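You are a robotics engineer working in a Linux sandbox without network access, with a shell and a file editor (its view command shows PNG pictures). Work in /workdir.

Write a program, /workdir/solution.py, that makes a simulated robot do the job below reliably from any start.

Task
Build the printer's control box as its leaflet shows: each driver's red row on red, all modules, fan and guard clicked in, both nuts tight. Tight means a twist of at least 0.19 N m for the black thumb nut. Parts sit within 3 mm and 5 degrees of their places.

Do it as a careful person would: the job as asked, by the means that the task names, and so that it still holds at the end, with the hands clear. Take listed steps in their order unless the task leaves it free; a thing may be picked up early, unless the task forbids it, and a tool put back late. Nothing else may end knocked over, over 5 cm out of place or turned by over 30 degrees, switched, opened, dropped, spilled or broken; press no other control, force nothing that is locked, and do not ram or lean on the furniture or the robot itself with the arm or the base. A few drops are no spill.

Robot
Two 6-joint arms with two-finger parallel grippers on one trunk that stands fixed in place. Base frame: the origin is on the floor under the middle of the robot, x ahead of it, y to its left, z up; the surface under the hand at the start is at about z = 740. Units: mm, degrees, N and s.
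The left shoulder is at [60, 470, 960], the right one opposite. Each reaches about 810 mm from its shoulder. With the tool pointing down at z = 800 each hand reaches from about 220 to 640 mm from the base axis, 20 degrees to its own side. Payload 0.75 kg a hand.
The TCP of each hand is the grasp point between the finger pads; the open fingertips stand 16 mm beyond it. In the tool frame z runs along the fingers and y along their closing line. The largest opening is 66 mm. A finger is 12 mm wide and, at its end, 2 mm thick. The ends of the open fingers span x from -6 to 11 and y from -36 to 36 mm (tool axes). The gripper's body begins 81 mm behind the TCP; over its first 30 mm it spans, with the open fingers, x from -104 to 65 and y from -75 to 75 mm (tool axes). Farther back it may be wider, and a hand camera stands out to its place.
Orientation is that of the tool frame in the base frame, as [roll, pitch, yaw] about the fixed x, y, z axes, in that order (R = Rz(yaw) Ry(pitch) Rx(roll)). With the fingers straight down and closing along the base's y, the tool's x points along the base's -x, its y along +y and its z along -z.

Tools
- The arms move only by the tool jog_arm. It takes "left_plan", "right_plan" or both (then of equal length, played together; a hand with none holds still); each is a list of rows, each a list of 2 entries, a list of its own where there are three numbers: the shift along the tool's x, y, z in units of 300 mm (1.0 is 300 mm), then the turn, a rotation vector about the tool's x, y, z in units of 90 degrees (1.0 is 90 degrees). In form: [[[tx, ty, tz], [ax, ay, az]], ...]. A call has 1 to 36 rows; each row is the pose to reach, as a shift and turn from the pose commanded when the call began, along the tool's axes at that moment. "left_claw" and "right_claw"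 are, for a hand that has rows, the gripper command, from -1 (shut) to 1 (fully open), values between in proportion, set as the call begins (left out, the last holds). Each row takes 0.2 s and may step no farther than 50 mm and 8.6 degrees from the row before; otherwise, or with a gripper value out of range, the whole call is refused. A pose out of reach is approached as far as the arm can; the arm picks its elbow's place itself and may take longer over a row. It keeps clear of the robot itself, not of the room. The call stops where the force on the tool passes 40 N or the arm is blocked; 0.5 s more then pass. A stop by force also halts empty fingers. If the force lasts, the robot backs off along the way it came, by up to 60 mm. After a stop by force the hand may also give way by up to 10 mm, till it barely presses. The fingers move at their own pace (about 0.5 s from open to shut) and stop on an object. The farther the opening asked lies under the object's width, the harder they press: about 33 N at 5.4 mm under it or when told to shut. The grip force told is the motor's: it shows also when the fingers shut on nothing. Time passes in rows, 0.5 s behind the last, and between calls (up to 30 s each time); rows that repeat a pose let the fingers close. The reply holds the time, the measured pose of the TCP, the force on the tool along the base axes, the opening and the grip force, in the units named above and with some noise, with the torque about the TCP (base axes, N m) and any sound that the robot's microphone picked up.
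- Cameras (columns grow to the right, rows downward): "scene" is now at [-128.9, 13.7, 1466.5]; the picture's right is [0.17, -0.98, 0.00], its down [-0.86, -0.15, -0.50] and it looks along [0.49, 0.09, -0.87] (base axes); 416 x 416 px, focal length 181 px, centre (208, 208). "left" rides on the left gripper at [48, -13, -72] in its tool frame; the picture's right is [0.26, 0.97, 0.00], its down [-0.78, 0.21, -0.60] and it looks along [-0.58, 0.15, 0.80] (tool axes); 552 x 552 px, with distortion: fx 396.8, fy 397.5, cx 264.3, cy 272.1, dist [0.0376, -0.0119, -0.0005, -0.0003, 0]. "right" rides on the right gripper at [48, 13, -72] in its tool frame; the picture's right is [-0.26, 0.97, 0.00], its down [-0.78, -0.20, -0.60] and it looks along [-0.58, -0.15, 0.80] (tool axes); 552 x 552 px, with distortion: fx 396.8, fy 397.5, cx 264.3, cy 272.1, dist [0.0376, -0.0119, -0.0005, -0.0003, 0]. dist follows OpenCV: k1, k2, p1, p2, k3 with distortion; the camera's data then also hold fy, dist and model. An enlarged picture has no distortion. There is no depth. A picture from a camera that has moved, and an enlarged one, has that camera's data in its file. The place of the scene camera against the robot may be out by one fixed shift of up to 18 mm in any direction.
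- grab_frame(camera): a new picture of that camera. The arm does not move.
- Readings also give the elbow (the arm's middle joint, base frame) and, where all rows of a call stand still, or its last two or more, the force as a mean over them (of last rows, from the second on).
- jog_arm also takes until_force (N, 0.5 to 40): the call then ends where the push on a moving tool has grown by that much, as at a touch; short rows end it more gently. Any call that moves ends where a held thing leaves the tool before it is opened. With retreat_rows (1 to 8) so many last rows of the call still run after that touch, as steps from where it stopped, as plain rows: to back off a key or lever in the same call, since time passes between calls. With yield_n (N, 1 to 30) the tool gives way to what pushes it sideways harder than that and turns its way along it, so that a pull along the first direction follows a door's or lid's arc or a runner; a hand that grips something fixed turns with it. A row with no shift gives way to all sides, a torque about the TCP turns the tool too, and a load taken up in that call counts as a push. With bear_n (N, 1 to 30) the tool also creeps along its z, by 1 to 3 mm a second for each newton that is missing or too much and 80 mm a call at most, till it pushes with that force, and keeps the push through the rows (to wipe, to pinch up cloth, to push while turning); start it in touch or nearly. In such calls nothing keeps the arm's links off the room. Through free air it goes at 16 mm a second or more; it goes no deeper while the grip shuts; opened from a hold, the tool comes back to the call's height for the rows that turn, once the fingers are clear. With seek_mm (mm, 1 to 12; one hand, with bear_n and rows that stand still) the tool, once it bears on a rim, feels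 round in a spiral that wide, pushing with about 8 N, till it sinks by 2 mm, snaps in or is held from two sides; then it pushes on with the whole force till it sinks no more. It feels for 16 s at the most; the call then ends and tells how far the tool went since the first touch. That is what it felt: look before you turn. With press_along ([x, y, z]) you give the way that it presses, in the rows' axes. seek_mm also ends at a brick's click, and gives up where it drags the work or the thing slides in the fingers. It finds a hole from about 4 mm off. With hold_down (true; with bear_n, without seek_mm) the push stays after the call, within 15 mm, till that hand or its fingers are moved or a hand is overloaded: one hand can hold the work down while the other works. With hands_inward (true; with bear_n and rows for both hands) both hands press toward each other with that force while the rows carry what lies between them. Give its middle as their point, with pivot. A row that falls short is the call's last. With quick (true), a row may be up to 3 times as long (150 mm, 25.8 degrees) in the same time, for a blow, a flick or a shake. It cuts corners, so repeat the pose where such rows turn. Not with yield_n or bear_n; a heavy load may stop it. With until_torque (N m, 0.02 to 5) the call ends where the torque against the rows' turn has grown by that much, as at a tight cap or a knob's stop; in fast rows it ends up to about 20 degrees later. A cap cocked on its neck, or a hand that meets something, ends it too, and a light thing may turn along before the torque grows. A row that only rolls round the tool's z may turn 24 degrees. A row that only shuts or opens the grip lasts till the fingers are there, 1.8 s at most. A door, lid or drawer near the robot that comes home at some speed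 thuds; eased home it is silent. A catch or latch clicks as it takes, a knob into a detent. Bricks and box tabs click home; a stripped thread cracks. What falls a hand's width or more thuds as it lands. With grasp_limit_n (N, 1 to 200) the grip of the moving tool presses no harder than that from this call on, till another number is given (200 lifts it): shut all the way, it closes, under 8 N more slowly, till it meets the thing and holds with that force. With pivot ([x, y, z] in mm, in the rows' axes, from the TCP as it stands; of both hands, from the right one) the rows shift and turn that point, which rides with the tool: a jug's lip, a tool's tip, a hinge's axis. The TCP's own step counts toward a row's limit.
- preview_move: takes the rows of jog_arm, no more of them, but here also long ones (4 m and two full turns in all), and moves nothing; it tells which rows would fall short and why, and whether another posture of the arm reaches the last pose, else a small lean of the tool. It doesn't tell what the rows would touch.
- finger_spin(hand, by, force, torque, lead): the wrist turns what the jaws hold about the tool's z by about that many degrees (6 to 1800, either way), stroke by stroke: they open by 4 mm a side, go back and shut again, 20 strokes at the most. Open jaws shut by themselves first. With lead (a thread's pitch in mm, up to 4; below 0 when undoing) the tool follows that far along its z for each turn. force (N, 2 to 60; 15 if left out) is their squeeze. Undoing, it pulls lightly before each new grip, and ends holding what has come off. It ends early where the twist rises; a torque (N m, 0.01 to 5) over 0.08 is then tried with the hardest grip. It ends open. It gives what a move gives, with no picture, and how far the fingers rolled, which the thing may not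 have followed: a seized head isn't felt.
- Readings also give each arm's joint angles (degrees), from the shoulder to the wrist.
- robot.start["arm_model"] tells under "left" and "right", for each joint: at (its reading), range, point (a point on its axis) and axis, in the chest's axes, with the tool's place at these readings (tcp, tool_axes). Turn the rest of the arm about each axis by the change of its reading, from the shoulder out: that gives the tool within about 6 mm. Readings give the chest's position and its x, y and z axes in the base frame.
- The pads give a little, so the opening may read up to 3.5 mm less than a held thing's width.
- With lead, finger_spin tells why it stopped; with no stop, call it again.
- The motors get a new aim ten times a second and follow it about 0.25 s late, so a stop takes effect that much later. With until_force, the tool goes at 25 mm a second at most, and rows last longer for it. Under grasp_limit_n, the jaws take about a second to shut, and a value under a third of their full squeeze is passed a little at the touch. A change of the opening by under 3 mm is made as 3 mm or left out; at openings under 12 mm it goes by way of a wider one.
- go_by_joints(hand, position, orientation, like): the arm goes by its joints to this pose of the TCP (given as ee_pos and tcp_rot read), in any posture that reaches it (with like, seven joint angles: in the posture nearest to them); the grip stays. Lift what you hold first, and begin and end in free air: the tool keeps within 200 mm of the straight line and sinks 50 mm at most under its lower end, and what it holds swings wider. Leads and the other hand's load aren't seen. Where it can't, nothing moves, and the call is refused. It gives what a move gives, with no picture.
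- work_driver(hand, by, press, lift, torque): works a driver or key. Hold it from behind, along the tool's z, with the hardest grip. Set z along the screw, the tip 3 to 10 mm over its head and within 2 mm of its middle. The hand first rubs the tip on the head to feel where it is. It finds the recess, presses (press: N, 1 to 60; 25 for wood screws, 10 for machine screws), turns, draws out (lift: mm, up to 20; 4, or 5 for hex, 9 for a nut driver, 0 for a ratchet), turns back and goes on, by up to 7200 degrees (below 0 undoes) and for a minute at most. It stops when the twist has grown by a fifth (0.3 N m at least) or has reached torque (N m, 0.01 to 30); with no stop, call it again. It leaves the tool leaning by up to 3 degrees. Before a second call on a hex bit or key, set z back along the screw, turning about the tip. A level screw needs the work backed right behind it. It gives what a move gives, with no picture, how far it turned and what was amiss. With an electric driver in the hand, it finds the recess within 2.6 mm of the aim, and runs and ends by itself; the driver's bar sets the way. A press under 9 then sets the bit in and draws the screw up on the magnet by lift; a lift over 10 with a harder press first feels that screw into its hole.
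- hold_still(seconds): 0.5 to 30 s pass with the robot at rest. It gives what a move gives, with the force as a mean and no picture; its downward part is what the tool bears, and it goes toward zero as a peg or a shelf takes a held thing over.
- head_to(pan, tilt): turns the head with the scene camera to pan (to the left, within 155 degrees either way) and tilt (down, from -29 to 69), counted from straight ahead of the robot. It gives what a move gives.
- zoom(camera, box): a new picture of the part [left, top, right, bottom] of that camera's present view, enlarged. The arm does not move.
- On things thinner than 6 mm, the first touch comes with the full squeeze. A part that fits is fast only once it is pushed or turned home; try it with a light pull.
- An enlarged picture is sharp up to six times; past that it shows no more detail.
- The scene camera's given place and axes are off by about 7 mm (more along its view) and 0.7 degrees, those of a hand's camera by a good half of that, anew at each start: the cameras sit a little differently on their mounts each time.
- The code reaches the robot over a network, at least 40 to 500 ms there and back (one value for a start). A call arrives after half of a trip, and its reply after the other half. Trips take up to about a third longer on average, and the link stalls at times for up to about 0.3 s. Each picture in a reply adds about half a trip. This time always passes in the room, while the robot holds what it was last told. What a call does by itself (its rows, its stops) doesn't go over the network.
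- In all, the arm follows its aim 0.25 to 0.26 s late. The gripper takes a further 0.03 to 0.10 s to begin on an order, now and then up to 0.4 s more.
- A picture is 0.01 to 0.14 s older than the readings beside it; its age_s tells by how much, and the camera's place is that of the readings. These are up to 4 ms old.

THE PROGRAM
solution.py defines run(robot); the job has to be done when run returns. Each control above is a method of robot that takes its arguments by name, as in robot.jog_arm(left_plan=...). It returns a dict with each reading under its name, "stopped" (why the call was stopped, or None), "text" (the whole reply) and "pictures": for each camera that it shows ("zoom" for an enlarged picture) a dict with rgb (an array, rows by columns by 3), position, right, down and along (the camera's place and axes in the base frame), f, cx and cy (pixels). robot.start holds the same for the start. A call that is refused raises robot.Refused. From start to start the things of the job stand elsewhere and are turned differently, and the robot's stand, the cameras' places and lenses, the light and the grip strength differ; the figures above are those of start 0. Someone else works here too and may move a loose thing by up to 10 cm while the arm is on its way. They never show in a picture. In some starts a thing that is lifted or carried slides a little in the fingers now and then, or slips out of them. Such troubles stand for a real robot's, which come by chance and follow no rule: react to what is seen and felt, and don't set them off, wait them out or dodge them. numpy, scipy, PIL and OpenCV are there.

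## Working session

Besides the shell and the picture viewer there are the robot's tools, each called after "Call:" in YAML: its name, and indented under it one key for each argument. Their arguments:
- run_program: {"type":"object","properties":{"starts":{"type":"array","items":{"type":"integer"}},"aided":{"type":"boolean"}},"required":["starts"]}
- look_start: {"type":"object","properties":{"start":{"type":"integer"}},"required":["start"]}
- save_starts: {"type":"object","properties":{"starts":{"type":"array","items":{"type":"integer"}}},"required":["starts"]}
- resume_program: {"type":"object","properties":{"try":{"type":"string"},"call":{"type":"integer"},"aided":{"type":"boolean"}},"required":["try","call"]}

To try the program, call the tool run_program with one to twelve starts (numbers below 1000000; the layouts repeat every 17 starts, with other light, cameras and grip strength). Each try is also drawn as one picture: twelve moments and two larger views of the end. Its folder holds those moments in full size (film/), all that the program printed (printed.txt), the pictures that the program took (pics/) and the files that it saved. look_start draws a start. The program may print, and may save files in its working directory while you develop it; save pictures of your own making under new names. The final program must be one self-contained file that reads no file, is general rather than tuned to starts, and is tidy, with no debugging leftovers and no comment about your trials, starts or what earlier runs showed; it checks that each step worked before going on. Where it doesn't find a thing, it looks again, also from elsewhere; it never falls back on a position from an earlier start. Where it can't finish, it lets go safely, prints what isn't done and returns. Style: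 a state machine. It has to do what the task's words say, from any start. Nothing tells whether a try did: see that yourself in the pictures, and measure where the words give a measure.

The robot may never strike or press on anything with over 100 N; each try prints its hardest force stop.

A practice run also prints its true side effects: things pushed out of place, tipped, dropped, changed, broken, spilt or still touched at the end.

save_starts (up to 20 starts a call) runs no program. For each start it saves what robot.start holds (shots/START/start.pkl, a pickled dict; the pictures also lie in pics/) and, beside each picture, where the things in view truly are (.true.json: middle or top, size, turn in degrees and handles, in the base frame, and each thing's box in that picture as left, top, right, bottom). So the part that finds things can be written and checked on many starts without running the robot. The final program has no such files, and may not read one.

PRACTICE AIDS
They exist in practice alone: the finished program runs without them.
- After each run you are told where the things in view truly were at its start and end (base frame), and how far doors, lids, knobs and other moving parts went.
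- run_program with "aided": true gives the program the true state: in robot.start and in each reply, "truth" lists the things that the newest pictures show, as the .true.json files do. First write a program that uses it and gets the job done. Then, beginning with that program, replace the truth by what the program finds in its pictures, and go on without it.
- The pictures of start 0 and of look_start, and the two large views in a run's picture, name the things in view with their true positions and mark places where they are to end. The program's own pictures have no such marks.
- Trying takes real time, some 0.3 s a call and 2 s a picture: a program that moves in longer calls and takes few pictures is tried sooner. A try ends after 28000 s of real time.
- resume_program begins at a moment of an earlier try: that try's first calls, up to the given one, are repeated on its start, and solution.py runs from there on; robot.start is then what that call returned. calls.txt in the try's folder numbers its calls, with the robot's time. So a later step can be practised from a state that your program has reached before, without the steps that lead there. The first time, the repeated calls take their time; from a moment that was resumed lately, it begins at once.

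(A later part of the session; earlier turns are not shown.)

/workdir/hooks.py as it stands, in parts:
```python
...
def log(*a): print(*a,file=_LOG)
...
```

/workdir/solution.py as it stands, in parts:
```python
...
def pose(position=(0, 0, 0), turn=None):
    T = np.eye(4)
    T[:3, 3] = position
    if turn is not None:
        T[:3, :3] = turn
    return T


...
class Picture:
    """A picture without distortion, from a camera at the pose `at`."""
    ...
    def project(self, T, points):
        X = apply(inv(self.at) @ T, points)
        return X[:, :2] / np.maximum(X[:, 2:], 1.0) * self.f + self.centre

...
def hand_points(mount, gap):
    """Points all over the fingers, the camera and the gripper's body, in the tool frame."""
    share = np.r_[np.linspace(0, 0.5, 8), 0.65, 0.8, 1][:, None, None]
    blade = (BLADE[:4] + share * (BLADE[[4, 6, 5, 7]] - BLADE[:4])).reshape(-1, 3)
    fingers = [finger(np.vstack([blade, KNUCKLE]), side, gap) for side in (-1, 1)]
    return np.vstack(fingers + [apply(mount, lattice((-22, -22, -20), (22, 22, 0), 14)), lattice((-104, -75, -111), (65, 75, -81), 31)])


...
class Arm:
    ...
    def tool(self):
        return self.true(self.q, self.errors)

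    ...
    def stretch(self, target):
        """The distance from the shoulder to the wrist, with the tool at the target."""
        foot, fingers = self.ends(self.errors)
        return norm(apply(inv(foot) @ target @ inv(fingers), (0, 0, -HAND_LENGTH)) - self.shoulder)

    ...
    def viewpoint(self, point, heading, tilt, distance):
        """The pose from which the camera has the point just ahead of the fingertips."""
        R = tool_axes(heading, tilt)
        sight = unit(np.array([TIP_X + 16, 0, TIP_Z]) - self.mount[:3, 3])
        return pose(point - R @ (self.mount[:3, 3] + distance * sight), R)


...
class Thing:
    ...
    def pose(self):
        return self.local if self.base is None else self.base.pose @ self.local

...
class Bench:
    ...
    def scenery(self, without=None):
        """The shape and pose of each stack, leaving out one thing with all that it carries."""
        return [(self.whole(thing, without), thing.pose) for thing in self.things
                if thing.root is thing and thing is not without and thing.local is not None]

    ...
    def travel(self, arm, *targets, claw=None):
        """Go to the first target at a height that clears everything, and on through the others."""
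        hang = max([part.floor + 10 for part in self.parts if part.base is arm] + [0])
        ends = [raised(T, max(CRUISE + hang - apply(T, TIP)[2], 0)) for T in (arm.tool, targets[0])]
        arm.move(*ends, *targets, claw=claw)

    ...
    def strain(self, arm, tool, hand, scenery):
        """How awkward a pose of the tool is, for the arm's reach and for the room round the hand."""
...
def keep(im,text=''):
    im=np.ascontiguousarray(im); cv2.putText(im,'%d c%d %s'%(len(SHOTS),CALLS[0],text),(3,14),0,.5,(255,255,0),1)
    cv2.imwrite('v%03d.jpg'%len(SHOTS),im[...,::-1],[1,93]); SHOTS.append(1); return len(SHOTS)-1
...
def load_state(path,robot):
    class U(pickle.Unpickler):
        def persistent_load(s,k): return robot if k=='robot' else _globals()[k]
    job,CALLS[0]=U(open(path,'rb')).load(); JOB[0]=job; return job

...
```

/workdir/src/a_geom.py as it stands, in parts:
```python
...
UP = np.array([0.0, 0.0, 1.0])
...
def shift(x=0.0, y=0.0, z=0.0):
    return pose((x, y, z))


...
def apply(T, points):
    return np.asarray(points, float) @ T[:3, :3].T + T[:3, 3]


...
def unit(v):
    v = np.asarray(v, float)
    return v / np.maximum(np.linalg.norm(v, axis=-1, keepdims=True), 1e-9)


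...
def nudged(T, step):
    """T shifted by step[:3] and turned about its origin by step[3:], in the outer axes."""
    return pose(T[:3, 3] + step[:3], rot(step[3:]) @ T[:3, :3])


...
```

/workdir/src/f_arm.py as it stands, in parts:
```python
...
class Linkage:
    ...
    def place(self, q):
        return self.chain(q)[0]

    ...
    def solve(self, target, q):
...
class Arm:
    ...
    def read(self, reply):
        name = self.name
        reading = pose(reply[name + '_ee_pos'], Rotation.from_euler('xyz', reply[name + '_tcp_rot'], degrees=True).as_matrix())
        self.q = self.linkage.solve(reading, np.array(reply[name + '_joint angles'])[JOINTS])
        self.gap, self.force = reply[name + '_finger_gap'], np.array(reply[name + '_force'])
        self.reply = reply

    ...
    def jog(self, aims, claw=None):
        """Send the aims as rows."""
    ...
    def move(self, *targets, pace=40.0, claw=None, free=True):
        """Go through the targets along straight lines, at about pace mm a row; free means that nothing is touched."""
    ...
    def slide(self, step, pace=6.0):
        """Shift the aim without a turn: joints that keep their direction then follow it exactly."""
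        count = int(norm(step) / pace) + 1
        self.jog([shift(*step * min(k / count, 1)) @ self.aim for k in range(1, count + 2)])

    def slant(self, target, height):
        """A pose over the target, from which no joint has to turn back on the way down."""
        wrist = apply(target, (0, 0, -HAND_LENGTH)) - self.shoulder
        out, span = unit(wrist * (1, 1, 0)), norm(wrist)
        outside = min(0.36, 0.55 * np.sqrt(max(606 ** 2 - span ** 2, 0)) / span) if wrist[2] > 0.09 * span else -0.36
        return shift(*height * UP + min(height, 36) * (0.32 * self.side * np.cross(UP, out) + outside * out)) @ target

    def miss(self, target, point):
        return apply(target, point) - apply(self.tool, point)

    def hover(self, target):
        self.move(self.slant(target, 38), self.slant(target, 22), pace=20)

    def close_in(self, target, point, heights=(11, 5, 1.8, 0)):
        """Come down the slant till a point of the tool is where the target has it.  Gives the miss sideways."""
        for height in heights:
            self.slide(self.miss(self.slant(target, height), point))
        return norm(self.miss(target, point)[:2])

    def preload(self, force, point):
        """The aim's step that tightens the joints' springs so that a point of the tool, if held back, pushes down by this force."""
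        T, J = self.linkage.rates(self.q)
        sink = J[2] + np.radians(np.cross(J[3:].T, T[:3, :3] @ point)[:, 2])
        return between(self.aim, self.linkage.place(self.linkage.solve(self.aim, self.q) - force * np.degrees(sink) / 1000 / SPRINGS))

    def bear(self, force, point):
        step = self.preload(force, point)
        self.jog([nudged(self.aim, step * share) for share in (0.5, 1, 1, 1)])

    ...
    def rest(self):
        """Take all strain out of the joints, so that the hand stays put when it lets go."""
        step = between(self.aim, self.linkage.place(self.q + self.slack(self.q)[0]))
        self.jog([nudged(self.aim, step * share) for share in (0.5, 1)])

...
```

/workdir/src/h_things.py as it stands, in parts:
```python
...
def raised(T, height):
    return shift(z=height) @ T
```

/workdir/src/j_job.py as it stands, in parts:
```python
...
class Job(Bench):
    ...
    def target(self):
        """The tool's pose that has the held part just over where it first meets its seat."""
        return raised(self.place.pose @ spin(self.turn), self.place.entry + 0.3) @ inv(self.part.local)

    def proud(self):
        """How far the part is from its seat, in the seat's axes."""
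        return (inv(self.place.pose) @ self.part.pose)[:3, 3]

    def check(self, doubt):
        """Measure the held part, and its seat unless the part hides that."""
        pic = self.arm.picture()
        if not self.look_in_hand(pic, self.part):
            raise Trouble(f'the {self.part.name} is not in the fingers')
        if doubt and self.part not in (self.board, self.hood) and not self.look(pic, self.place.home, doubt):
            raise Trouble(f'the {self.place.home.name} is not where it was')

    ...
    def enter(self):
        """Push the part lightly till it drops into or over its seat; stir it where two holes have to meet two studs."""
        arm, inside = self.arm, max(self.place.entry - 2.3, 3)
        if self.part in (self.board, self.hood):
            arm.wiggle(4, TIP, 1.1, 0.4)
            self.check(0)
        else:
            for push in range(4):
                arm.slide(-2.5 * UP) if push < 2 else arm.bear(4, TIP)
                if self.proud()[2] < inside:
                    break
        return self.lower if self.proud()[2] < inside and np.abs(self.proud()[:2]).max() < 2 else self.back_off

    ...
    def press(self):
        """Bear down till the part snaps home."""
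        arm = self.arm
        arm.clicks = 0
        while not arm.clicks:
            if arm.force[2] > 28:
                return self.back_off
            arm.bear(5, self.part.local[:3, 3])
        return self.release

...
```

```bash
cd /workdir && python - <<'E'
import re
p='src/j_job.py'; s=open(p).read()
s=s.replace("""            self.check(0)
        else:
            for push""","""            self.check(0)
        elif self.part in self.modules:
            for _ in range(2):
                arm.slide(-2.5 * UP)
            return self.press
        else:
            for push""")
s=s.replace("""            if arm.force[2] > 28:
""","""            if arm.force[2] > 28 or np.abs(self.proud()[:2]).max() > 2.2:
""")
open(p,'w').write(s)
E
./B 036 317
```

```text
(no output)
```

Call:
resume_program:
  try: "036_start4"
  call: 317

```text
start 4: the program crashed; ended at 914 s after 288 calls; force stops 0; side effects: cb fuse red is still touched; picture: runs/037_start4/film.png
truly, at the start (base frame, mm): steel base plate middle [455.0, 71.0, 775.0], turned -95.0 degrees; main board middle [421.0, 303.0, 766.0], turned -89.0 degrees; vented hood middle [665.0, 334.0, 772.0], turned -72.0 degrees; motor driver middle [518.0, -133.0, 761.0], turned -100.0 degrees; motor driver middle [512.0, -172.0, 761.0], turned -100.0 degrees; motor driver middle [505.0, -212.0, 761.0], turned -100.0 degrees; motor driver middle [498.0, -251.0, 761.0], turned -100.0 degrees; motor driver middle [453.0, -243.0, 761.0], turned -100.0 degrees; radio module middle [473.0, -125.0, 757.0], turned -100.0 degrees; heat sink middle [466.0, -164.0, 758.0], turned -100.0 degrees; heater relay middle [459.0, -204.0, 759.0], turned -100.0 degrees; terminal block middle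 [428.0, -117.0, 759.0], turned -100.0 degrees; terminal block middle [421.0, -156.0, 759.0], turned -100.0 degrees; red blade fuse middle [414.0, -196.0, 760.0], turned -100.0 degrees; yellow blade fuse middle [407.0, -235.0, 760.0], turned -100.0 degrees; cooling fan middle [639.0, 115.0, 750.0], turned -114.0 degrees
truly, at the end (base frame, mm): steel base plate middle [310.0, 52.0, 775.0], turned -92.0 degrees; main board middle [311.0, 53.0, 770.0], turned -92.0 degrees; vented hood middle [665.0, 334.0, 772.0], turned -72.0 degrees; motor driver middle [353.0, 52.0, 774.0], turned -92.0 degrees; motor driver middle [352.0, 23.0, 774.0], turned -92.0 degrees; motor driver middle [351.0, -6.0, 774.0], turned -92.0 degrees; radio module middle [312.0, 95.0, 769.0], turned -92.0 degrees; heat sink middle [311.0, 53.0, 771.0], turned -92.0 degrees; heater relay middle [309.0, 11.0, 772.0], turned -91.0 degrees; red blade fuse middle [268.0, 26.0, 778.0], turned -92.0 degrees; yellow blade fuse middle [267.0, -6.0, 772.0], turned -92.0 degrees; cooling fan middle [639.0, 115.0, 750.0], turned -114.0 degrees; fan guard middle [597.0, 30.0, 745.0], turned -88.0 degrees; module holder middle [462.0, -182.0, 748.0], turned -99.0 degrees; board rest middle [421.0, 302.0, 747.0], turned -89.0 degrees; peg strip middle [604.0, -65.0, 750.0], turned -73.0 degrees
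Traceback (most recent call last):
  File "solution.py", line 1534, in run
    drive(job,getattr(job,job._next),globals().get('UNTIL'))
    ~~~~~^^^^^^^^^^^^^^^^^^^^^^^^^^^^^^^^^^^^^^^^^^^^^^^^^^^
  File "solution.py", line 1528, in drive
    state=state()
  File "solution.py", line 1374, in back_off
    raise Trouble(f'the {self.part.name} does not go in')
<run_path>.Trouble: the red fuse does not go in
```

```bash
cd /workdir && ./S; ./L | grep -E "^-- (enter|back_off|lower|press|release)|close_in|bear|slide \[-0 -0|wiggle|heard" | sed -E 's/askew.*proud/proud/; s/ gap.*//; s/^ c[0-9]+ r //; s/slide \[-0 -0 /s[/; s/bear 5 proud//' | tr '\n' ';' | sed 's/-- enter/\n/g' | cut -c1-520
```

```text
 c323 m[0.1 0.4 -0.3] <heard: snap> [0.6 -0.0 0.9] F[-0 -2 18] => 0.9 [-0.0 -0.3 1.1 0.8 -0.1 0.4]
heat sink tilt 6 | c350 m[-0.6 -0.1 0.0] <heard: snap> [0.9 -0.0 -4.3] F[-1 -2 23] => 0.4 [0.0 -0.0 -0.0 0.3 -0.1 0.0]
radio module tilt 18 | c382 m[0.2 -0.7 -0.3] BACK e[-2.6 0.6 4.7] c393 m[-0.2 -1.3 -0.4] BACK c401 m[0 0.5 -1.1] <heard: snap> [0.4 0.4 -0.5] F[5 11 25] => 0.7 [0.0 -0.4 0.1 0.1 -0.2 0.2]
yellow fuse tilt 0 | c431 m[-0.1 0.0 -0.0] BACK e[-1.4 0.6 5.2] c447 m[0.4 0.0 0.0] BACK e[-1.7 0.0 5.1] c464 m[-0.2 -0.1 0.0] BACK e[-1.0 0.6 5.1] c480 m[-0.2 -0.7 0.2] BACK e[-1.3 0.5 5.1] c496 m[-0.1 -1.0 -0.0] <heard: snap> [-0.6 0.3 -1.1] F[-0 -2 24] => 0.8 [0.0 -0.0 -0.3 0.4 0.1 0.3]
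red fuse tilt 0 | c527 m[-0.0 -1.5 -0.3] BACK c535 m[0.3 0.1 0.0] BACK e[-1.3 0.1 5.2] c551 m[0.2 -0.9 -0.5] BACK e[-1.3 0.0 5.6] c567 m[0.1 -0.8 0.1] BACK e[-2.6 0.1 6.1] c577 m[-0.8 -2.0 -2.2] BACK c585 m[0.4 -0.5 -0.1] BACK e[-1.4 -0.1 5.1] c602 m[-0.2 -1.0 -0.2] BACK e[-2.2 0.4 6.2]
close_in miss [0.12 0.46 -0.31] proud [0.74 -0.05 6.5] F[-8 -17 6];
 heater relay ;s[-2.5] proud [0.67 -0.05 6.42] F[-10 -20 9];s[-2.5] proud [0.67 0.05 6.32] F[-6 -15 12];-- press heater relay ; [0.68 -0.3 3.94] F[-10 -20 13]; [0.58 -0.31 3.44] F[-3 -7 17]; <328 jog_arm> heard: snap; [0.69 -0.02 0.96] F[-0 -2 18];-- release heater relay ;close_in miss [-0.68 -0.16 0.05] proud [-0.06 0.71 4.09] F[-8 -16 3];
 heat sink ;s[-2.5] proud [-0.4 -0.32 2.41] F[-6 -12 3];s[-2.5] proud [-0.87 0.16 1.11] F[-2 -5 4];-- press heat sink ; [-0.39 0.1 -0.67] F[-6 -11 6]; [-0.26 0.11 -1.16] F[-3 -4 9]; [-0.45 0.11 -1.27] F[-6 -10 12]; [-0.43 0.2 -1.42] F[-5 -9 14]; [-0.29 0.01 -2.12] F[-4 -6 16]; [-0.25 -0.04 -2.49] F[-3 -3 18]; [-0.05 0.15 -2.9] F[3 8 22]; <360 jog_arm> heard: snap; [0.96 -0.06 -4.36] F[-1 -2 23];-- release heat sink ;close_in miss [0.2 -0.72 -0.38] proud [-0.67 -0.12 6.53] F[-7 -17 4];
 radio module ;s[-2.5] proud [-1.09 0.06 4.84] F[-7 -15 3];s[-2.5] proud [-2.17 0.29 4.63] F[-7 -18 9];-- press radio module ; [-2.67 0.68 4.74] F[-4 -10 11];-- back_off radio module ;close_in miss [-0.23 -1.35 -0.49] proud [-1.31 0.27 6.63] F[-7 -16 3];-- back_off radio module ;close_in miss [0 0.55 -1.19] proud [0.58 0.1 7.34] F[-8 -16 4];
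 radio module ;s[-2.5] proud [-0.76 -0.08 5.84] F[-9 -18 6];s[-2.5] proud [-1.81 0.5 5.25] F[-6 -14 7];-- press radio module ; [-1.8 0.69 5.19] F[-1 -4 12]; [-1.84 0.67 5.09] F[4 6 16]; [-1.74 0.69 4.99] F[-1 -5 16]; [-1.18 0.59 4.41] F[-7 -14 18]; [-0.85 0.54 3.73] F[-3 -5 20]; <409 jog_arm> heard: snap; [0.46 0.41 -0.56] F[5 11 25];-- release radio module ;close_in miss [-0.17 0.08 -0.01] proud [0.17 0.22 7.31] F[-5 -13 4];
 yellow fuse ;s[-2.5] proud [-0.94 0.07 6.52] F[-5 -15 5];s[-2.5] proud [-1.97 0.54 6.2] F[-3 -7 8];-- press yellow fuse ; [-2.07 0.64 6.1] F[0 -1 13]; [-2.07 0.74 6] F[-2 -7 16]; [-1.97 0.74 5.9] F[-3 -10 18]; [-1.84 0.75 5.71] F[-2 -5 24]; [-1.76 0.78 5.62] F[-2 -4 26]; [-1.43 0.69 5.23] F[-2 -5 30];-- back_off yellow fuse ;close_in miss [0.4 0.06 0.05] proud [0.1 -0.34 7.25] F[-5 -13 4];
 yellow fuse ;s[-2.5] proud [-0.88 -0.31 6.23] F[-6 -12 6];s[-2.5] proud [-1.77 -0.03 5.83] F[-3 -9 9];-- press yellow fuse ; [-1.77 0.07 5.82] F[-2 -6 14]; [-1.77 0.07 5.72] F[-1 -4 16]; [-1.78 0.17 5.62] F[0 -1 20]; [-1.68 0.17 5.62] F[-2 -3 23]; [-1.68 0.17 5.42] F[1 -1 28]; [-1.48 0.17 5.32] F[-2 -4 28]; [-1.7 0.09 5.14] F[-0 -2 30];-- back_off yellow fuse ;close_in miss [-0.27 -0.13 0.08] proud [-0.04 0.33 7.22] F[-6 -13 4];
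 yellow fuse ;s[-2.5] proud [-0.8 0.31 6.23] F[-6 -12 5];s[-2.5] proud [-1.34 0.37 5.72] F[-4 -9 9];-- press yellow fuse ; [-1.36 0.5 5.63] F[-4 -8 13]; [-1.36 0.5 5.63] F[-5 -10 15]; [-1.27 0.54 5.55] F[1 -1 22]; [-1.27 0.54 5.45] F[-3 -10 23]; [-1.18 0.64 5.35] F[-0 -1 27]; [-1.04 0.65 5.16] F[-2 -4 28];-- back_off yellow fuse ;close_in miss [-0.23 -0.7 0.22] proud [-0.64 0.24 7.09] F[-6 -14 4];
 yellow fuse ;s[-2.5] proud [-1.08 0.3 6.58] F[-5 -12 6];s[-2.5] proud [-1.62 0.16 5.57] F[-6 -16 9];-- press yellow fuse ; [-1.7 0.3 5.49] F[-0 -4 15]; [-1.62 0.33 5.41] F[-2 -7 16]; [-1.67 0.36 5.32] F[-3 -5 20]; [-1.67 0.36 5.32] F[-3 -8 23]; [-1.47 0.46 5.11] F[-3 -6 26]; [-1.38 0.56 5.11] F[1 -2 29];-- back_off yellow fuse ;close_in miss [-0.15 -1.08 -0.01] proud [-1 0.18 7.31] F[-5 -14 3];
 yellow fuse ;s[-2.5] proud [-1.43 0.25 7.3] F[-2 -7 4];s[-2.5] proud [-1.66 0.25 5.62] F[-3 -9 5];-- press yellow fuse ; [-2.12 0.46 5.62] F[-1 -3 12]; [-2.14 0.59 5.54] F[-2 -8 16]; [-2.05 0.53 5.45] F[3 5 20]; [-1.85 0.44 5.25] F[0 1 23]; [-1.75 0.34 5.15] F[-3 -7 24]; [-1.53 0.31 4.93] F[-2 -4 26]; <505 jog_arm> heard: snap; [-0.61 0.31 -1.13] F[-0 -2 24];-- release yellow fuse ;close_in miss [-0.03 -1.51 -0.34] proud [-1.46 0.05 7.63] F[-7 -16 3];-- back_off red fuse ;close_in miss [0.33 0.16 0.03] proud [0.16
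 red fuse ;s[-2.5] proud [-0.57 -0.1 6.65] F[-5 -15 6];s[-2.5] proud [-1.21 -0.15 5.64] F[-6 -16 7];-- press red fuse ; [-1.54 0.01 5.57] F[1 0 14]; [-1.54 0.01 5.57] F[-5 -11 15]; [-1.54 0.01 5.47] F[-3 -7 19]; [-1.47 0.03 5.4] F[-2 -6 22]; [-1.47 0.13 5.3] F[0 1 28]; [-1.37 0.13 5.2] F[-4 -7 28];-- back_off red fuse ;close_in miss [0.21 -0.96 -0.54] proud [-0.93 -0.19 7.84] F[-4 -12 4];
 red fuse ;s[-2.5] proud [-1.51 -0.3 6.73] F[-4 -10 5];s[-2.5] proud [-1.81 -0.32 6.23] F[-5 -14 7];-- press red fuse ; [-1.71 -0.1 6.23] F[0 1 15]; [-1.74 -0.04 6.16] F[-5 -14 15]; [-1.6 -0.03 6.08] F[-6 -17 17]; [-1.64 0.06 5.96] F[3 4 25]; [-1.37 -0.01 5.79] F[-6 -18 24]; [-1.31 0.08 5.68] F[2 3 31];-- back_off red fuse ;close_in miss [0.18 -0.88 0.11] proud [-0.83 -0.16 7.19] F[-6 -16 2];
 red fuse ;s[-2.5] proud [-1.96 -0.22 6.27] F[-8 -18 6];s[-2.5] proud [-2.62 0.19 6.17] F[-8 -22 9];-- press red fuse ;-- back_off red fuse ;close_in miss [-0.89 -2.05 -2.2] proud [-2.01 0.85 9.49] F[2 2 4];-- back_off red fuse ;close_in miss [0.42 -0.51 -0.15] proud [-0.49 -0.37 7.45] F[-7 -16 3];
 red fuse ;s[-2.5] proud [-1.15 -0.71 6.92] F[-5 -13 4];s[-2.5] proud [-2.1 -0.62 6.42] F[-2 -6 9];-- press red fuse ; [-2.11 -0.48 6.34] F[2 5 16]; [-2.11 -0.49 6.24] F[1 2 16]; [-2.13 -0.45 6.15] F[2 5 21]; [-2.03 -0.45 6.05] F[2 3 24]; [-1.93 -0.35 5.95] F[2 4 28]; [-1.6 -0.24 5.47] F[-3 -9 27]; [-1.4 -0.13 5.17] F[0 -0 31];-- back_off red fuse ;close_in miss [-0.23 -1.06 -0.26] proud [-1.07 0.24 7.56] F[-7 -16 2];
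 red fuse ;s[-2.5] proud [-1.87 0.39 6.35] F[-6 -17 3];s[-2.5] proud [-2.1 0.38 6.34] F[-5 -12 6];-- press red fuse ; [-2.21 0.47 6.24] F[-6 -15 10];-- back_off red fuse ;
```

```bash
cd /workdir && grep "== state" runs/037_start4/log.txt | tail -12 | tr '\n' ' '; cat > /tmp/p.py <<'E'
def PATCH(j):
    arm=j.arm
    def show(t): log('  ##',t,'proud',j.proud(),'dq',arm.q-q0[0],'lag',arm.linkage.solve(arm.aim,arm.q)-arm.q,'Fz %.0f'%arm.force[2]); q0[0]=arm.q
    q0=[arm.q]
    for mode in (0,1,2):
        arm.hover(j.target()); j.check(2)
        point=apply(j.part.local,(0,0,-j.place.entry))
        T=raised(j.target(),4 if mode==0 else 0)
        for h in (11,5,1.8,0):
            arm.slide(arm.miss(arm.slant(T,h),point)); show('in %g'%h)
        arm.jog([arm.aim]*2); show('wait')
        for k in range(8):
            if mode==0: arm.slide(-1.0*UP)
            elif mode==1: arm.bear(1.5,point)
            else:
                st=arm.preload(0.7,point)-np.r_[0.7*UP,0,0,0]; arm.jog([nudged(arm.aim,st)]*3)
            show('push')
            if j.proud()[2]<3: break
        j.check(2); show('seen')
        arm.rest(); arm.move(raised(arm.tool,20),pace=8)
UNTIL=lambda j,n: True
E
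./B 037 521 "$(cat /tmp/p.py)"
```

```text
== state offer at call 458 == state offer at call 474 == state offer at call 490 == state choose at call 509 == state approach at call 509 == state offer at call 521 == state offer at call 529 == state offer at call 545 == state offer at call 561 == state offer at call 571 == state offer at call 579 == state offer at call 596 
```

Call:
resume_program:
  try: "037_start4"
  call: 521

```text
start 4: the program ran to its end; ended at 872 s after 54 calls; force stops 0; side effects: cb fuse red is still touched; picture: runs/038_start4/film.png
truly, at the start (base frame, mm): steel base plate middle [455.0, 71.0, 775.0], turned -95.0 degrees; main board middle [421.0, 303.0, 766.0], turned -89.0 degrees; vented hood middle [665.0, 334.0, 772.0], turned -72.0 degrees; motor driver middle [518.0, -133.0, 761.0], turned -100.0 degrees; motor driver middle [512.0, -172.0, 761.0], turned -100.0 degrees; motor driver middle [505.0, -212.0, 761.0], turned -100.0 degrees; motor driver middle [498.0, -251.0, 761.0], turned -100.0 degrees; motor driver middle [453.0, -243.0, 761.0], turned -100.0 degrees; radio module middle [473.0, -125.0, 757.0], turned -100.0 degrees; heat sink middle [466.0, -164.0, 758.0], turned -100.0 degrees; heater relay middle [459.0, -204.0, 759.0], turned -100.0 degrees; terminal block middle [428.0, -117.0, 759.0], turned -100.0 degrees; terminal block middle [421.0, -156.0, 759.0], turned -100.0 degrees; red blade fuse middle [414.0, -196.0, 760.0], turned -100.0 degrees; yellow blade fuse middle [407.0, -235.0, 760.0], turned -100.0 degrees; cooling fan middle [639.0, 115.0, 750.0], turned -114.0 degrees
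truly, at the end (base frame, mm): steel base plate middle [310.0, 52.0, 775.0], turned -92.0 degrees; main board middle [310.0, 53.0, 770.0], turned -92.0 degrees; vented hood middle [665.0, 334.0, 772.0], turned -72.0 degrees; motor driver middle [353.0, 81.0, 774.0], turned -91.0 degrees; motor driver middle [352.0, 52.0, 774.0], turned -92.0 degrees; motor driver middle [351.0, 23.0, 774.0], turned -92.0 degrees; motor driver middle [351.0, -6.0, 774.0], turned -92.0 degrees; radio module middle [312.0, 95.0, 769.0], turned -92.0 degrees; heat sink middle [310.0, 53.0, 771.0], turned -92.0 degrees; heater relay middle [309.0, 11.0, 772.0], turned -91.0 degrees; red blade fuse middle [269.0, 28.0, 801.0], turned -93.0 degrees; yellow blade fuse middle [266.0, -7.0, 772.0], turned -92.0 degrees; cooling fan middle [639.0, 115.0, 750.0], turned -114.0 degrees; fan guard middle [597.0, 30.0, 745.0], turned -88.0 degrees; module holder middle [462.0, -182.0, 748.0], turned -99.0 degrees; board rest middle [421.0, 302.0, 747.0], turned -89.0 degrees
```

```bash
cd /workdir && ./L | grep -E "##|look" | cut -c1-200
```

```text
 v0 c523 look_in_hand doubt 2 share 0.81 moved [0.02 0.01 -0.09 -0.09 -0.4 -0.14] 0.2s
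 v1 c523 look doubt 2 share 0.74 moved [0.06 0.07 0.64 0.02 -0.28 0] 0.4s
 ## in 11 proud [4.35 2.02 22.86] dq [0.99 6.57 -1.2 -0.35 -5.12 1.11] lag [0.18 -0.23 -0.81 0.07 -0.07 0.17] Fz 3
 ## in 5 proud [3.09 1.1 16.76] dq [0.14 0.79 -0.27 -0.02 -0.43 0.14] lag [0.22 -0.13 -0.91 0.1 -0.17 0.2] Fz 3
 ## in 1.8 proud [1.45 0.06 12.45] dq [0.13 0.73 -0.53 0.08 -0.08 0.1] lag [0.25 -0.14 -1.01 0.02 -0.17 0.26] Fz 3
 ## in 0 proud [-0.94 0.79 11.33] dq [0.03 0.46 -0.66 -0.04 -0.02 0.05] lag [0.27 -0.2 -0.89 0.07 -0.02 0.27] Fz 2
 ## wait proud [-1.17 0.77 11.42] dq [-0 -0.04 0.06 0.03 -0.11 -0.02] lag [0.27 -0.16 -0.95 0.03 0.09 0.29] Fz 2
 ## push proud [-2.07 0.72 10.22] dq [0.04 0.29 -0.31 -0 0.02 0.04] lag [0.23 -0.36 -0.6 0.04 -0.05 0.24] Fz 2
 ## push proud [-2.17 0.62 9.92] dq [0.01 0.04 -0.01 0 -0.03 0.01] lag [0.22 -0.31 -0.55 0.04 -0.15 0.22] Fz 3
 ## push proud [-2.71 0.99 9.6] dq [-0.03 0.09 -0.11 0.03 -0.07 -0.04] lag [0.25 -0.31 -0.41 0.01 -0.2 0.26] Fz 3
 ## push proud [-2.58 0.78 8.31] dq [0.03 0.15 -0.03 -0.03 -0.03 0.04] lag [0.22 -0.37 -0.34 0.04 -0.29 0.22] Fz 3
 ## push proud [-3.11 0.75 7.9] dq [0.01 0.06 -0.04 0.03 -0.12 -0.01] lag [0.21 -0.35 -0.27 0.01 -0.3 0.22] Fz 3
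 ## push proud [-2.68 0.66 6.81] dq [0 0.09 0.06 -0.03 -0.05 0.01] lag [0.21 -0.34 -0.3 0.04 -0.37 0.2] Fz 5
 ## push proud [-3.66 0.64 6.6] dq [0.05 0.03 -0.02 -0.04 -0.23 0.06] lag [0.15 -0.28 -0.25 0.09 -0.26 0.13] Fz 7
 ## push proud [-3.79 0.52 6.58] dq [0 -0.06 0.12 0.03 -0.16 0.09] lag [0.15 -0.13 -0.34 0.06 -0.22 0.04] Fz 8
 v2 c537 look_in_hand doubt 2 share 0.52 moved [-0.05 0.02 0.02 0.07 -0.49 -0.12] 0.2s
 v3 c537 look_in_hand doubt 8 share 0.45 moved [3.44 0.6 4.54 -0.75 1.72 0.14] 0.3s
 v4 c537 look doubt 2 share 0.59 moved [0.02 -0.18 0.65 0.29 -0.25 -0.12] 0.4s
 ## seen proud [-3.99 0.43 6.66] dq [0 0 0 0 0 0] lag [0.15 -0.13 -0.34 0.06 -0.22 0.04] Fz 8
 v5 c541 look_in_hand doubt 2 share 0.59 moved [-0.01 -0.07 0.02 0.07 0.23 -0.12] 0.2s
 v6 c541 look doubt 2 share 0.71 moved [-0.07 -0.05 0.89 0.03 -0.27 0.13] 0.5s
 ## in 11 proud [5.07 3.24 18.09] dq [-0.64 -1.95 1.37 0.05 1.44 -0.31] lag [0.38 -0.47 -0.5 0.04 -0.39 0.28] Fz 3
 ## in 5 proud [2.5 1.1 11.9] dq [0.34 0.87 -0.4 -0.09 -0.5 0.36] lag [0.38 -0.46 -0.59 0.13 -0.27 0.25] Fz 3
 ## in 1.8 proud [0.88 0.41 10.28] dq [0.12 0.33 -0.32 0.03 -0.12 0.2] lag [0.41 -0.27 -0.72 0.1 -0.24 0.19] Fz 2
 ## in 0 proud [-0.95 -0.19 7.46] dq [0.12 0.5 -0.39 0.03 -0.2 -0] lag [0.36 -0.36 -0.51 0.07 -0.27 0.25] Fz 4
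 ## wait proud [-1.25 -0.2 7.36] dq [0.01 0.07 -0.11 -0 0.04 0.01] lag [0.35 -0.43 -0.39 0.07 -0.32 0.24] Fz 3
 ## push proud [-2.47 0.07 7.23] dq [0.02 0.01 -0.01 -0.01 -0.32 0.02] lag [0.32 -0.31 -0.34 0.07 0 0.22] Fz 4
 ## push proud [-2.5 0.05 6.72] dq [-0.01 -0.03 0.16 0.03 -0.22 -0.03] lag [0.33 -0.15 -0.46 0.03 0.22 0.25] Fz 7
 ## push proud [-2.5 0.05 6.72] dq [-0 -0 0.01 0 -0.01 0.1] lag [0.33 -0.01 -0.42 0.01 0.23 0.15] Fz 8
 ## push proud [-2.52 0.14 6.73] dq [-0.02 0.2 -0.38 0.04 0.41 -0.12] lag [0.36 -0.07 0 -0.04 -0.19 0.27] Fz 10
 ## push proud [-2.52 0.14 6.73] dq [0 0 0 0 0 0] lag [0.36 0.06 0.04 -0.05 -0.19 0.27] Fz 10
 ## push proud [-2.66 0.12 6.71] dq [-0.01 -0.05 0.1 0.03 -0.15 -0.02] lag [0.36 0.25 -0.02 -0.1 -0.05 0.3] Fz 14
 ## push proud [-2.63 0.06 6.74] dq [0.05 0.04 -0.08 -0.13 0.1 0.21] lag [0.31 0.34 0.1 0.02 -0.15 0.08] Fz 11
 ## push proud [-2.65 0.09 6.56] dq [0.04 -0 0.04 -0.1 -0.07 0.07] lag [0.27 0.48 0.1 0.12 -0.08 0.01] Fz 12
 v7 c555 look_in_hand doubt 2 share 0.51 moved [0.07 0.09 0.03 0 -0.06 -0.05] 0.2s
 v8 c555 look doubt 2 share 0.62 moved [-0.03 -0.01 0.92 0.25 -0.29 -0.08] 0.5s
 ## seen proud [-2.57 -0.02 6.62] dq [0 0 0 0 0 0] lag [0.27 0.48 0.1 0.12 -0.08 0.01] Fz 12
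 v9 c559 look_in_hand doubt 2 share 0.74 moved [-0.04 0.05 -0.13 -0.13 -0.5 -0.07] 0.2s
 v10 c559 look doubt 2 share 0.72 moved [-0.48 -0.45 0.65 0.01 -0.34 -0.01] 0.5s
 ## in 11 proud [5.26 2.79 19.02] dq [-0.63 -2.48 2.33 0.21 0.22 -0.3] lag [0.3 -0.3 -0.63 0.08 -0.4 0.29] Fz 3
 ## in 5 proud [2.57 1.38 11.81] dq [0.23 1.06 -0.57 0.01 -0.5 0.21] lag [0.36 -0.36 -0.62 0.07 -0.35 0.36] Fz 3
 ## in 1.8 proud [0.8 -0.01 9.52] dq [0.2 0.45 -0.4 0 -0.06 0.2] lag [0.32 -0.32 -0.61 0.07 -0.4 0.32] Fz 3
 ## in 0 proud [-0.52 -0.12 7.98] dq [0.01 0.34 -0.35 0.13 -0.06 -0.05] lag [0.32 -0.32 -0.46 -0.06 -0.48 0.37] Fz 3
 ## wait proud [-0.73 -0.1 8] dq [0.04 0.02 -0.04 -0.1 -0.01 0.09] lag [0.28 -0.33 -0.42 0.04 -0.47 0.29] Fz 3
 ## push proud [-1.81 0.25 7.77] dq [-0.02 0.1 -0.16 0.06 -0.14 -0.04] lag [0.3 -0.31 -0.22 -0.02 -0.42 0.33] Fz 4
 ## push proud [-2.37 0.27 6.88] dq [0.08 0.07 0.05 -0.18 -0.28 0.25] lag [0.21 -0.25 -0.23 0.15 -0.23 0.08] Fz 6
 ## push proud [-2.47 0.27 6.88] dq [0 0.02 -0.04 -0 0.02 0.01] lag [0.21 -0.15 -0.15 0.15 -0.34 0.07] Fz 6
 ## push proud [-2.57 0.26 6.88] dq [0 0.02 -0.04 -0 0.02 0] lag [0.2 -0.04 -0.08 0.14 -0.44 0.06] Fz 9
 ## push proud [-2.57 0.36 6.88] dq [-0.01 0.01 -0.02 -0 0.01 -0.01] lag [0.21 0.08 -0.02 0.14 -0.53 0.06] Fz 10
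 ## push proud [-3.33 0.61 6.88] dq [-0.02 0.27 -0.54 0.07 0.39 -0.04] lag [0.24 -0.07 0.55 0.06 -1 0.1] Fz 9
 ## push proud [-3.53 0.61 6.88] dq [0.01 0.04 -0.08 -0 0.04 0.01] lag [0.23 0.02 0.67 0.06 -1.12 0.08] Fz 9
 ## push proud [-3.63 0.7 6.88] dq [-0.01 0.03 -0.06 -0 0.03 -0] lag [0.23 0.12 0.76 0.06 -1.23 0.08] Fz 11
 v11 c573 look_in_hand doubt 2 share 0.52 moved [-0.07 -0.06 -0 0.08 -0.04 -0.11] 0.2s
 v12 c573 look_in_hand doubt 8 share 0.43 moved [2.62 0.69 1.42 -0.98 8.31 0.94] 0.3s
 v13 c573 look doubt 2 share 0.62 moved [0.34 0.25 0.83 0.2 -0.23 0] 0.5s
 ## seen proud [-3.48 0.28 6.7] dq [0 0 0 0 0 0] lag [0.23 0.12 0.76 0.06 -1.23 0.08] Fz 11
```

```bash
cd /workdir && cat > /tmp/p.py <<'E'
def PATCH(j):
    arm=j.arm
    for trial in range(10):
        arm.hover(j.target()); j.check(2)
        point=apply(j.part.local,(0,0,-j.place.entry))
        T=j.target(); out=unit((T[:3,3]-arm.shoulder)*(1,1,0)); side=np.cross(UP,out)
        def st():
            d=(j.part.pose-j.place.pose)[:3,3]; return np.round([d@out,d@side,d[2]],1)
        T=shift(*-1.4*out)@T
        arm.close_in(T,point); seq=[st()]
        for k in range(4):
            arm.slide(-2*UP); seq.append(st())
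            if seq[-1][2]<4 or seq[-1][0]>-0.2: break
        seq.append('|')
        while seq[-1] is not None and arm.force[2]<16 and st()[2]>3.5:
            arm.bear(4,point); seq.append(st())
        log('  ##',*seq,'Fz %.0f'%arm.force[2])
        arm.rest(); arm.move(raised(arm.tool,22),pace=8)
UNTIL=lambda j,n: True
E
./B 037 521 "$(cat /tmp/p.py)"
```

```text
(no output)
```

Call:
resume_program:
  try: "037_start4"
  call: 521

```text
start 4: the program crashed; ended at 881 s after 58 calls; force stops 0; side effects: cb fuse red is still touched; picture: runs/039_start4/film.png
truly, at the start (base frame, mm): steel base plate middle [455.0, 71.0, 775.0], turned -95.0 degrees; main board middle [421.0, 303.0, 766.0], turned -89.0 degrees; vented hood middle [665.0, 334.0, 772.0], turned -72.0 degrees; motor driver middle [518.0, -133.0, 761.0], turned -100.0 degrees; motor driver middle [512.0, -172.0, 761.0], turned -100.0 degrees; motor driver middle [505.0, -212.0, 761.0], turned -100.0 degrees; motor driver middle [498.0, -251.0, 761.0], turned -100.0 degrees; motor driver middle [453.0, -243.0, 761.0], turned -100.0 degrees; radio module middle [473.0, -125.0, 757.0], turned -100.0 degrees; heat sink middle [466.0, -164.0, 758.0], turned -100.0 degrees; heater relay middle [459.0, -204.0, 759.0], turned -100.0 degrees; terminal block middle [428.0, -117.0, 759.0], turned -100.0 degrees; terminal block middle [421.0, -156.0, 759.0], turned -100.0 degrees; red blade fuse middle [414.0, -196.0, 760.0], turned -100.0 degrees; yellow blade fuse middle [407.0, -235.0, 760.0], turned -100.0 degrees; cooling fan middle [639.0, 115.0, 750.0], turned -114.0 degrees
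truly, at the end (base frame, mm): steel base plate middle [304.0, 40.0, 775.0], turned -89.0 degrees; main board middle [306.0, 41.0, 790.0], turned -89.0 degrees; vented hood middle [665.0, 334.0, 772.0], turned -72.0 degrees; motor driver middle [348.0, 41.0, 788.0], turned -89.0 degrees; motor driver middle [349.0, 13.0, 792.0], turned -89.0 degrees; radio module middle [305.0, 82.0, 784.0], turned -89.0 degrees; heat sink middle [306.0, 41.0, 790.0], turned -89.0 degrees; heater relay middle [307.0, 0.0, 797.0], turned -89.0 degrees; red blade fuse middle [265.0, 10.0, 803.0], turned -91.0 degrees; yellow blade fuse middle [266.0, -19.0, 805.0], turned -89.0 degrees; cooling fan middle [639.0, 115.0, 750.0], turned -114.0 degrees; fan guard middle [597.0, 30.0, 745.0], turned -88.0 degrees; module holder middle [462.0, -182.0, 748.0], turned -99.0 degrees; board rest middle [421.0, 302.0, 747.0], turned -89.0 degrees; peg strip middle [604.0, -65.0, 750.0], turned -73.0 degrees; folded yellow t-shirt middle [382.0, 785.0, 771.0], turned -89.0 degrees
Traceback (most recent call last):
  File "solution.py", line 1551, in run
    if 'PATCH' in globals(): PATCH(job)
                             ~~~~~^^^^^
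  File "solution.py", line 1533, in PATCH
    arm.hover(j.target()); j.check(2)
                           ~~~~~~~^^^
  File "solution.py", line 1352, in check
    raise Trouble(f'the {self.part.name} is not in the fingers')
<run_path>.Trouble: the red fuse is not in the fingers
```

```bash
cd /workdir && ./L | grep -E "##|heard" | cut -c1-250
```

```text
 ## [-0.5 -0.1 7.8] [-0.1 0.1 7.1] | [1.3 0.4 6.2] [1.2 0.4 6.2] [1.4 0.4 6.1] [1.3 0.4 6] Fz 16
 ## [-1.8 0.5 8.5] [-0.1 0.7 7.1] | [1.9 0.8 6.5] [1.8 0.7 6.2] [1.9 0.6 6] [1.4 0.5 5.6] [0.4 0.3 3] Fz 14
 ## [-1.4 0.4 6.3] [-1.1 0.2 6.4] [-1 0.3 6.1] [-0.6 0.3 5.6] [-0.2 0.4 5.3] | [0.3 0.4 4.9] [0.4 0.7 3.8] [0.7 0.6 3] Fz 14
 <575 jog_arm> heard: snap
 ## [-0.6 0.8 8.1] [0.1 0.2 7.7] | [0.7 0.5 6.4] [0.4 0.4 5.9] [0.5 0.4 5.6] [0.4 0.3 5.5] [-0.6 0.1 0.8] Fz 11
```

```bash
cd /workdir && cat > /tmp/p.py <<'E'
def PATCH(j):
    arm=j.arm
    for trial in range(12):
        arm.hover(j.target()); j.check(2)
        point=apply(j.part.local,(0,0,-j.place.entry))
        T=j.target(); out=unit((T[:3,3]-arm.shoulder)*(1,1,0)); side=np.cross(UP,out)
        def st():
            d=(j.part.pose-j.place.pose)[:3,3]; return np.round([d@out,d@side,d[2]],1)
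        T=shift(*-1.5*out-0.2*side-1.3*UP)@T
        arm.close_in(T,point); seq=[st()]
        for k in range(7):
            arm.slide(-2*UP); seq.append(st())
            if seq[-1][2]<4 or seq[-1][0]>1.3: break
        log('  ##',*seq,'Fz %.0f'%arm.force[2])
        if arm.clicks>j.c0: return
        arm.rest(); arm.move(raised(arm.tool,22),pace=8)
UNTIL=lambda j,n: True
Job.c0=property(lambda j: j.__dict__.setdefault('_c0',j.arm.clicks))
E
./B 037 521 "$(cat /tmp/p.py)"
```

```text
(no output)
```

Call:
resume_program:
  try: "037_start4"
  call: 521

```text
start 4: the program ran to its end; ended at 993 s after 157 calls; force stops 0; side effects: cb fuse red is still touched; picture: runs/040_start4/film.png
truly, at the start (base frame, mm): steel base plate middle [455.0, 71.0, 775.0], turned -95.0 degrees; main board middle [421.0, 303.0, 766.0], turned -89.0 degrees; vented hood middle [665.0, 334.0, 772.0], turned -72.0 degrees; motor driver middle [518.0, -133.0, 761.0], turned -100.0 degrees; motor driver middle [512.0, -172.0, 761.0], turned -100.0 degrees; motor driver middle [505.0, -212.0, 761.0], turned -100.0 degrees; motor driver middle [498.0, -251.0, 761.0], turned -100.0 degrees; motor driver middle [453.0, -243.0, 761.0], turned -100.0 degrees; radio module middle [473.0, -125.0, 757.0], turned -100.0 degrees; heat sink middle [466.0, -164.0, 758.0], turned -100.0 degrees; heater relay middle [459.0, -204.0, 759.0], turned -100.0 degrees; terminal block middle [428.0, -117.0, 759.0], turned -100.0 degrees; terminal block middle [421.0, -156.0, 759.0], turned -100.0 degrees; red blade fuse middle [414.0, -196.0, 760.0], turned -100.0 degrees; yellow blade fuse middle [407.0, -235.0, 760.0], turned -100.0 degrees; cooling fan middle [639.0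, 115.0, 750.0], turned -114.0 degrees
truly, at the end (base frame, mm): steel base plate middle [310.0, 52.0, 775.0], turned -92.0 degrees; main board middle [309.0, 52.0, 770.0], turned -92.0 degrees; vented hood middle [665.0, 334.0, 772.0], turned -72.0 degrees; motor driver middle [351.0, 51.0, 774.0], turned -92.0 degrees; motor driver middle [350.0, 22.0, 774.0], turned -92.0 degrees; motor driver middle [349.0, -7.0, 774.0], turned -92.0 degrees; radio module middle [311.0, 94.0, 769.0], turned -92.0 degrees; heat sink middle [309.0, 52.0, 771.0], turned -92.0 degrees; heater relay middle [308.0, 10.0, 772.0], turned -91.0 degrees; red blade fuse middle [266.0, 23.0, 798.0], turned -92.0 degrees; yellow blade fuse middle [265.0, -7.0, 772.0], turned -92.0 degrees; cooling fan middle [639.0, 115.0, 750.0], turned -114.0 degrees; fan guard middle [597.0, 30.0, 745.0], turned -88.0 degrees; module holder middle [462.0, -182.0, 748.0], turned -99.0 degrees; board rest middle [421.0, 302.0, 747.0], turned -89.0 degrees; peg strip middle [604.0, -65.0, 750.0], turned -73.0 degrees
```

```bash
cd /workdir && ./L | grep -E "##|heard" | cut -c1-250
```

```text
 ## [-0.3 -0 6.8] [-0.1 0.1 6.7] [0.4 0.1 5.6] [0.7 0.2 5.3] [0.8 0.1 5.2] [0.9 0.2 5.2] [1 0.1 5.2] [1 0.2 5.5] Fz 21
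 ## [-0.8 -0.1 7.3] [0.6 0.2 7] [1.1 0.4 6.2] [1.4 0.4 5.7] Fz 10
 ## [-1.7 -0.1 6.3] [-1.4 -0.2 6.1] [-1 0 5.8] [-0.6 0.2 5.4] [-0 0.4 5.2] [0.6 0.5 4.3] [0.6 0.5 4.2] [0.6 0.5 4] Fz 16
 ## [-1 -0.7 7.3] [-0.6 -0.6 6.7] [-0.2 -0.5 6.2] [0.9 -0.2 5.9] [1.8 -0.1 5.7] Fz 12
 ## [-0.9 -0 6.2] [-0.5 -0.1 6.3] [-0.5 0 5.9] [0.6 0.3 5.7] [1 0.5 5.2] [1.4 0.6 4.7] Fz 13
 ## [-0.4 -0.3 6.8] [-0.2 -0.2 6.7] [0.6 -0 5.8] [1.4 0.3 5.6] Fz 11
 ## [-2 0.1 6.6] [-1.1 0.1 6] [-0.4 0.5 5.7] [0.9 0.7 5.6] [1.3 0.7 5.3] [1.7 0.7 5] Fz 12
 ## [-1.1 -0.6 7.7] [-0.2 -0.4 7] [0.2 -0.2 6.6] [0.6 0.2 5.9] [1 0.2 5.8] [1 0.2 5.8] [1.1 0.1 5.7] [1.1 0.1 5.7] Fz 18
 ## [-0.4 -0.2 7.7] [0.5 0.4 6.9] [0.7 0.5 6.5] [0.9 0.5 6.3] [0.9 0.4 6.3] [1 0.5 6.3] [1.1 0.4 6.3] [1.2 0.4 6.2] Fz 20
 ## [-0.3 0.4 7.9] [0.7 0.7 7.9] [1.6 1.2 7] Fz 6
 ## [-1.1 0.1 7.3] [0.6 0.4 7.1] [0.8 0.5 6.8] [1.2 0.8 6.1] [1.4 0.7 6.1] Fz 11
 ## [-1.6 -1.1 6.6] [-1.5 -1.1 6.6] [0 0.2 6] [0.3 0.3 5.8] [0.3 0.5 5.2] [0.5 0.6 4.8] [0.8 0.4 4.1] [0.9 0.3 3.8] Fz 16
```

```bash
cd /workdir && ./L | grep -E " v[0-9]+ " | head -12 | cut -c1-120; ls runs/040_start4/pics | head -5; ls runs/040_start4/pics | wc -l; cat vs.py; python vs.py 038 2 552 2 4
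```

```text
 v0 c523 look_in_hand doubt 2 share 0.80 moved [0.01 0.02 -0.09 -0.07 -0.54 -0.17] 0.2s
 v1 c523 look doubt 2 share 0.73 moved [-0.05 0.25 0.91 0.07 -0.29 0.02] 0.5s
 v2 c538 look_in_hand doubt 2 share 0.80 moved [0.01 0.03 -0.08 -0.07 -0.27 -0.15] 0.2s
 v3 c538 look doubt 2 share 0.72 moved [-0.09 -0.3 0.85 0.03 -0.25 -0.05] 0.6s
 v4 c549 look_in_hand doubt 2 share 0.81 moved [0.03 0.02 -0.08 -0.05 -0.05 -0.13] 0.2s
 v5 c549 look doubt 2 share 0.73 moved [-0.39 -0.58 0.86 0.06 -0.26 0.05] 0.5s
 v6 c564 look_in_hand doubt 2 share 0.80 moved [0.02 0.01 -0.03 0.01 0.03 -0.11] 0.2s
 v7 c564 look doubt 2 share 0.72 moved [-0.89 -0.93 0.75 0.05 -0.25 -0.03] 0.5s
 v8 c576 look_in_hand doubt 2 share 0.59 moved [-0.02 -0.06 0.02 0.06 0.23 -0.06] 0.2s
 v9 c576 look_in_hand doubt 8 share 0.15 moved [-3.15 1.91 10.78 0.67 -8.45 10.29] 0.4s
 v10 c576 look doubt 2 share 0.73 moved [1.08 0.65 0.95 0.07 -0.26 -0] 0.4s
 v11 c589 look_in_hand doubt 2 share 0.79 moved [0.04 0.09 -0.04 -0.05 -0.05 -0.1] 0.2s
577_zoom.json
577_zoom.png
579_zoom.json
579_zoom.png
594_zoom.json
26
import sys,glob,cv2,numpy as np
run=sorted(glob.glob('/workdir/runs/%s*'%sys.argv[1]))[-1] if sys.argv[1]!='-' else sorted(glob.glob('/workdir/runs/*'))[-1]
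cols,size=int(sys.argv[2]),int(sys.argv[3]); idx=[]
for a in sys.argv[4:]:
    idx+=list(range(int(a.split('-')[0]),int(a.split('-')[1])+1)) if '-' in a else [int(a)]
ims=[cv2.resize(cv2.imread('%s/v%03d.jpg'%(run,i)),(size,size),interpolation=cv2.INTER_AREA if size<552 else cv2.INTER_CUBIC) for i in idx if glob.glob('%s/v%03d.jpg'%(run,i))]
while len(ims)%cols: ims.append(ims[0]*0)
cv2.imwrite('/workdir/pics/m.png',np.vstack([np.hstack(ims[i:i+cols]) for i in range(0,len(ims),cols)]))
```

View /workdir/pics/m.png

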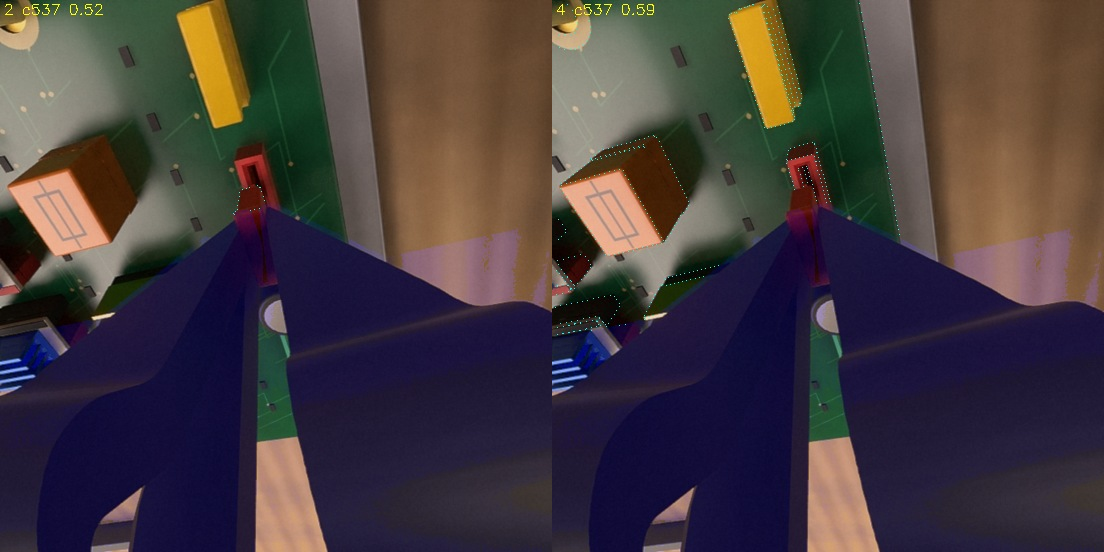

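```bash
cd /workdir && cat > /tmp/p.py <<'E'
def zoomat(arm,p,half,name):
    pic=Picture({'f':402.8,'cx':276,'cy':276,'rgb':np.zeros((552,552,3),np.uint8)},arm.tool@arm.mount)
    (u,v),=pic.project(np.eye(4),[p]); u-=11.7; v-=3.9
    d=arm.robot.zoom(camera=arm.name,box=[int(u-half),int(v-half),int(u+half),int(v+half)])['pictures']['zoom']
    keep(d['rgb'].copy(),name); return d
def PATCH(j):
    arm=j.arm; L=j.left
    arm.hover(j.target()); j.check(2)
    p=j.place.pose[:3,3]
    j.travel(L,L.viewpoint(p+(0,0,8),-75,42,170))
    zoomat(L,p+(0,0,16),70,'side')
    point=apply(j.part.local,(0,0,-j.place.entry))
    T=j.target(); out=unit((T[:3,3]-arm.shoulder)*(1,1,0)); side=np.cross(UP,out)
    T=shift(*-1.5*out-0.2*side-1.3*UP)@T
    arm.close_in(T,point)
    for k in range(4):
        zoomat(L,p+(0,0,6),46,'%s'%np.round(j.proud(),1))
        arm.slide(-3*UP)
UNTIL=lambda j,n: True
E
./B 037 521 "$(cat /tmp/p.py)"; python - <<'E'
import pickle,sys
sys.path.insert(0,'/workdir')
import solution as s
j=s.load_state('/workdir/runs/037_start4/state_521.pkl',None)
import numpy as np
p=j.place.pose[:3,3]
L=j.left
for h,t,d in ((-75,42,170),(-60,42,170),(-90,40,170),(-45,40,170),(-30,40,170),(-10,40,170)):
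    T=L.viewpoint(p+(0,0,8),h,t,d); print(h,t,T[:3,3],L.stretch(T),j.strain(L,T,s.hand_points(L.mount,66),j.scenery(j.part)))
E
```

```text
-75 42 [233.71  86.62 841.67] 291.11702547932913 0.38837746068364676
-60 42 [219.27  76.27 841.67] 294.44662046341193 0.29156706258792925
-90 40 [250.33  90.61 843.94] 316.59350410198874 0.9375850482077455
-45 40 [209.62  60.92 843.94] 325.8368090444218 0.7876551821078424
-30 40 [202.66  45.21 843.94] 363.87463891541944 1.283444518248531
-10 40 [200.11  22.49 843.94] 426.90722268876084 1.9188152545364265
```

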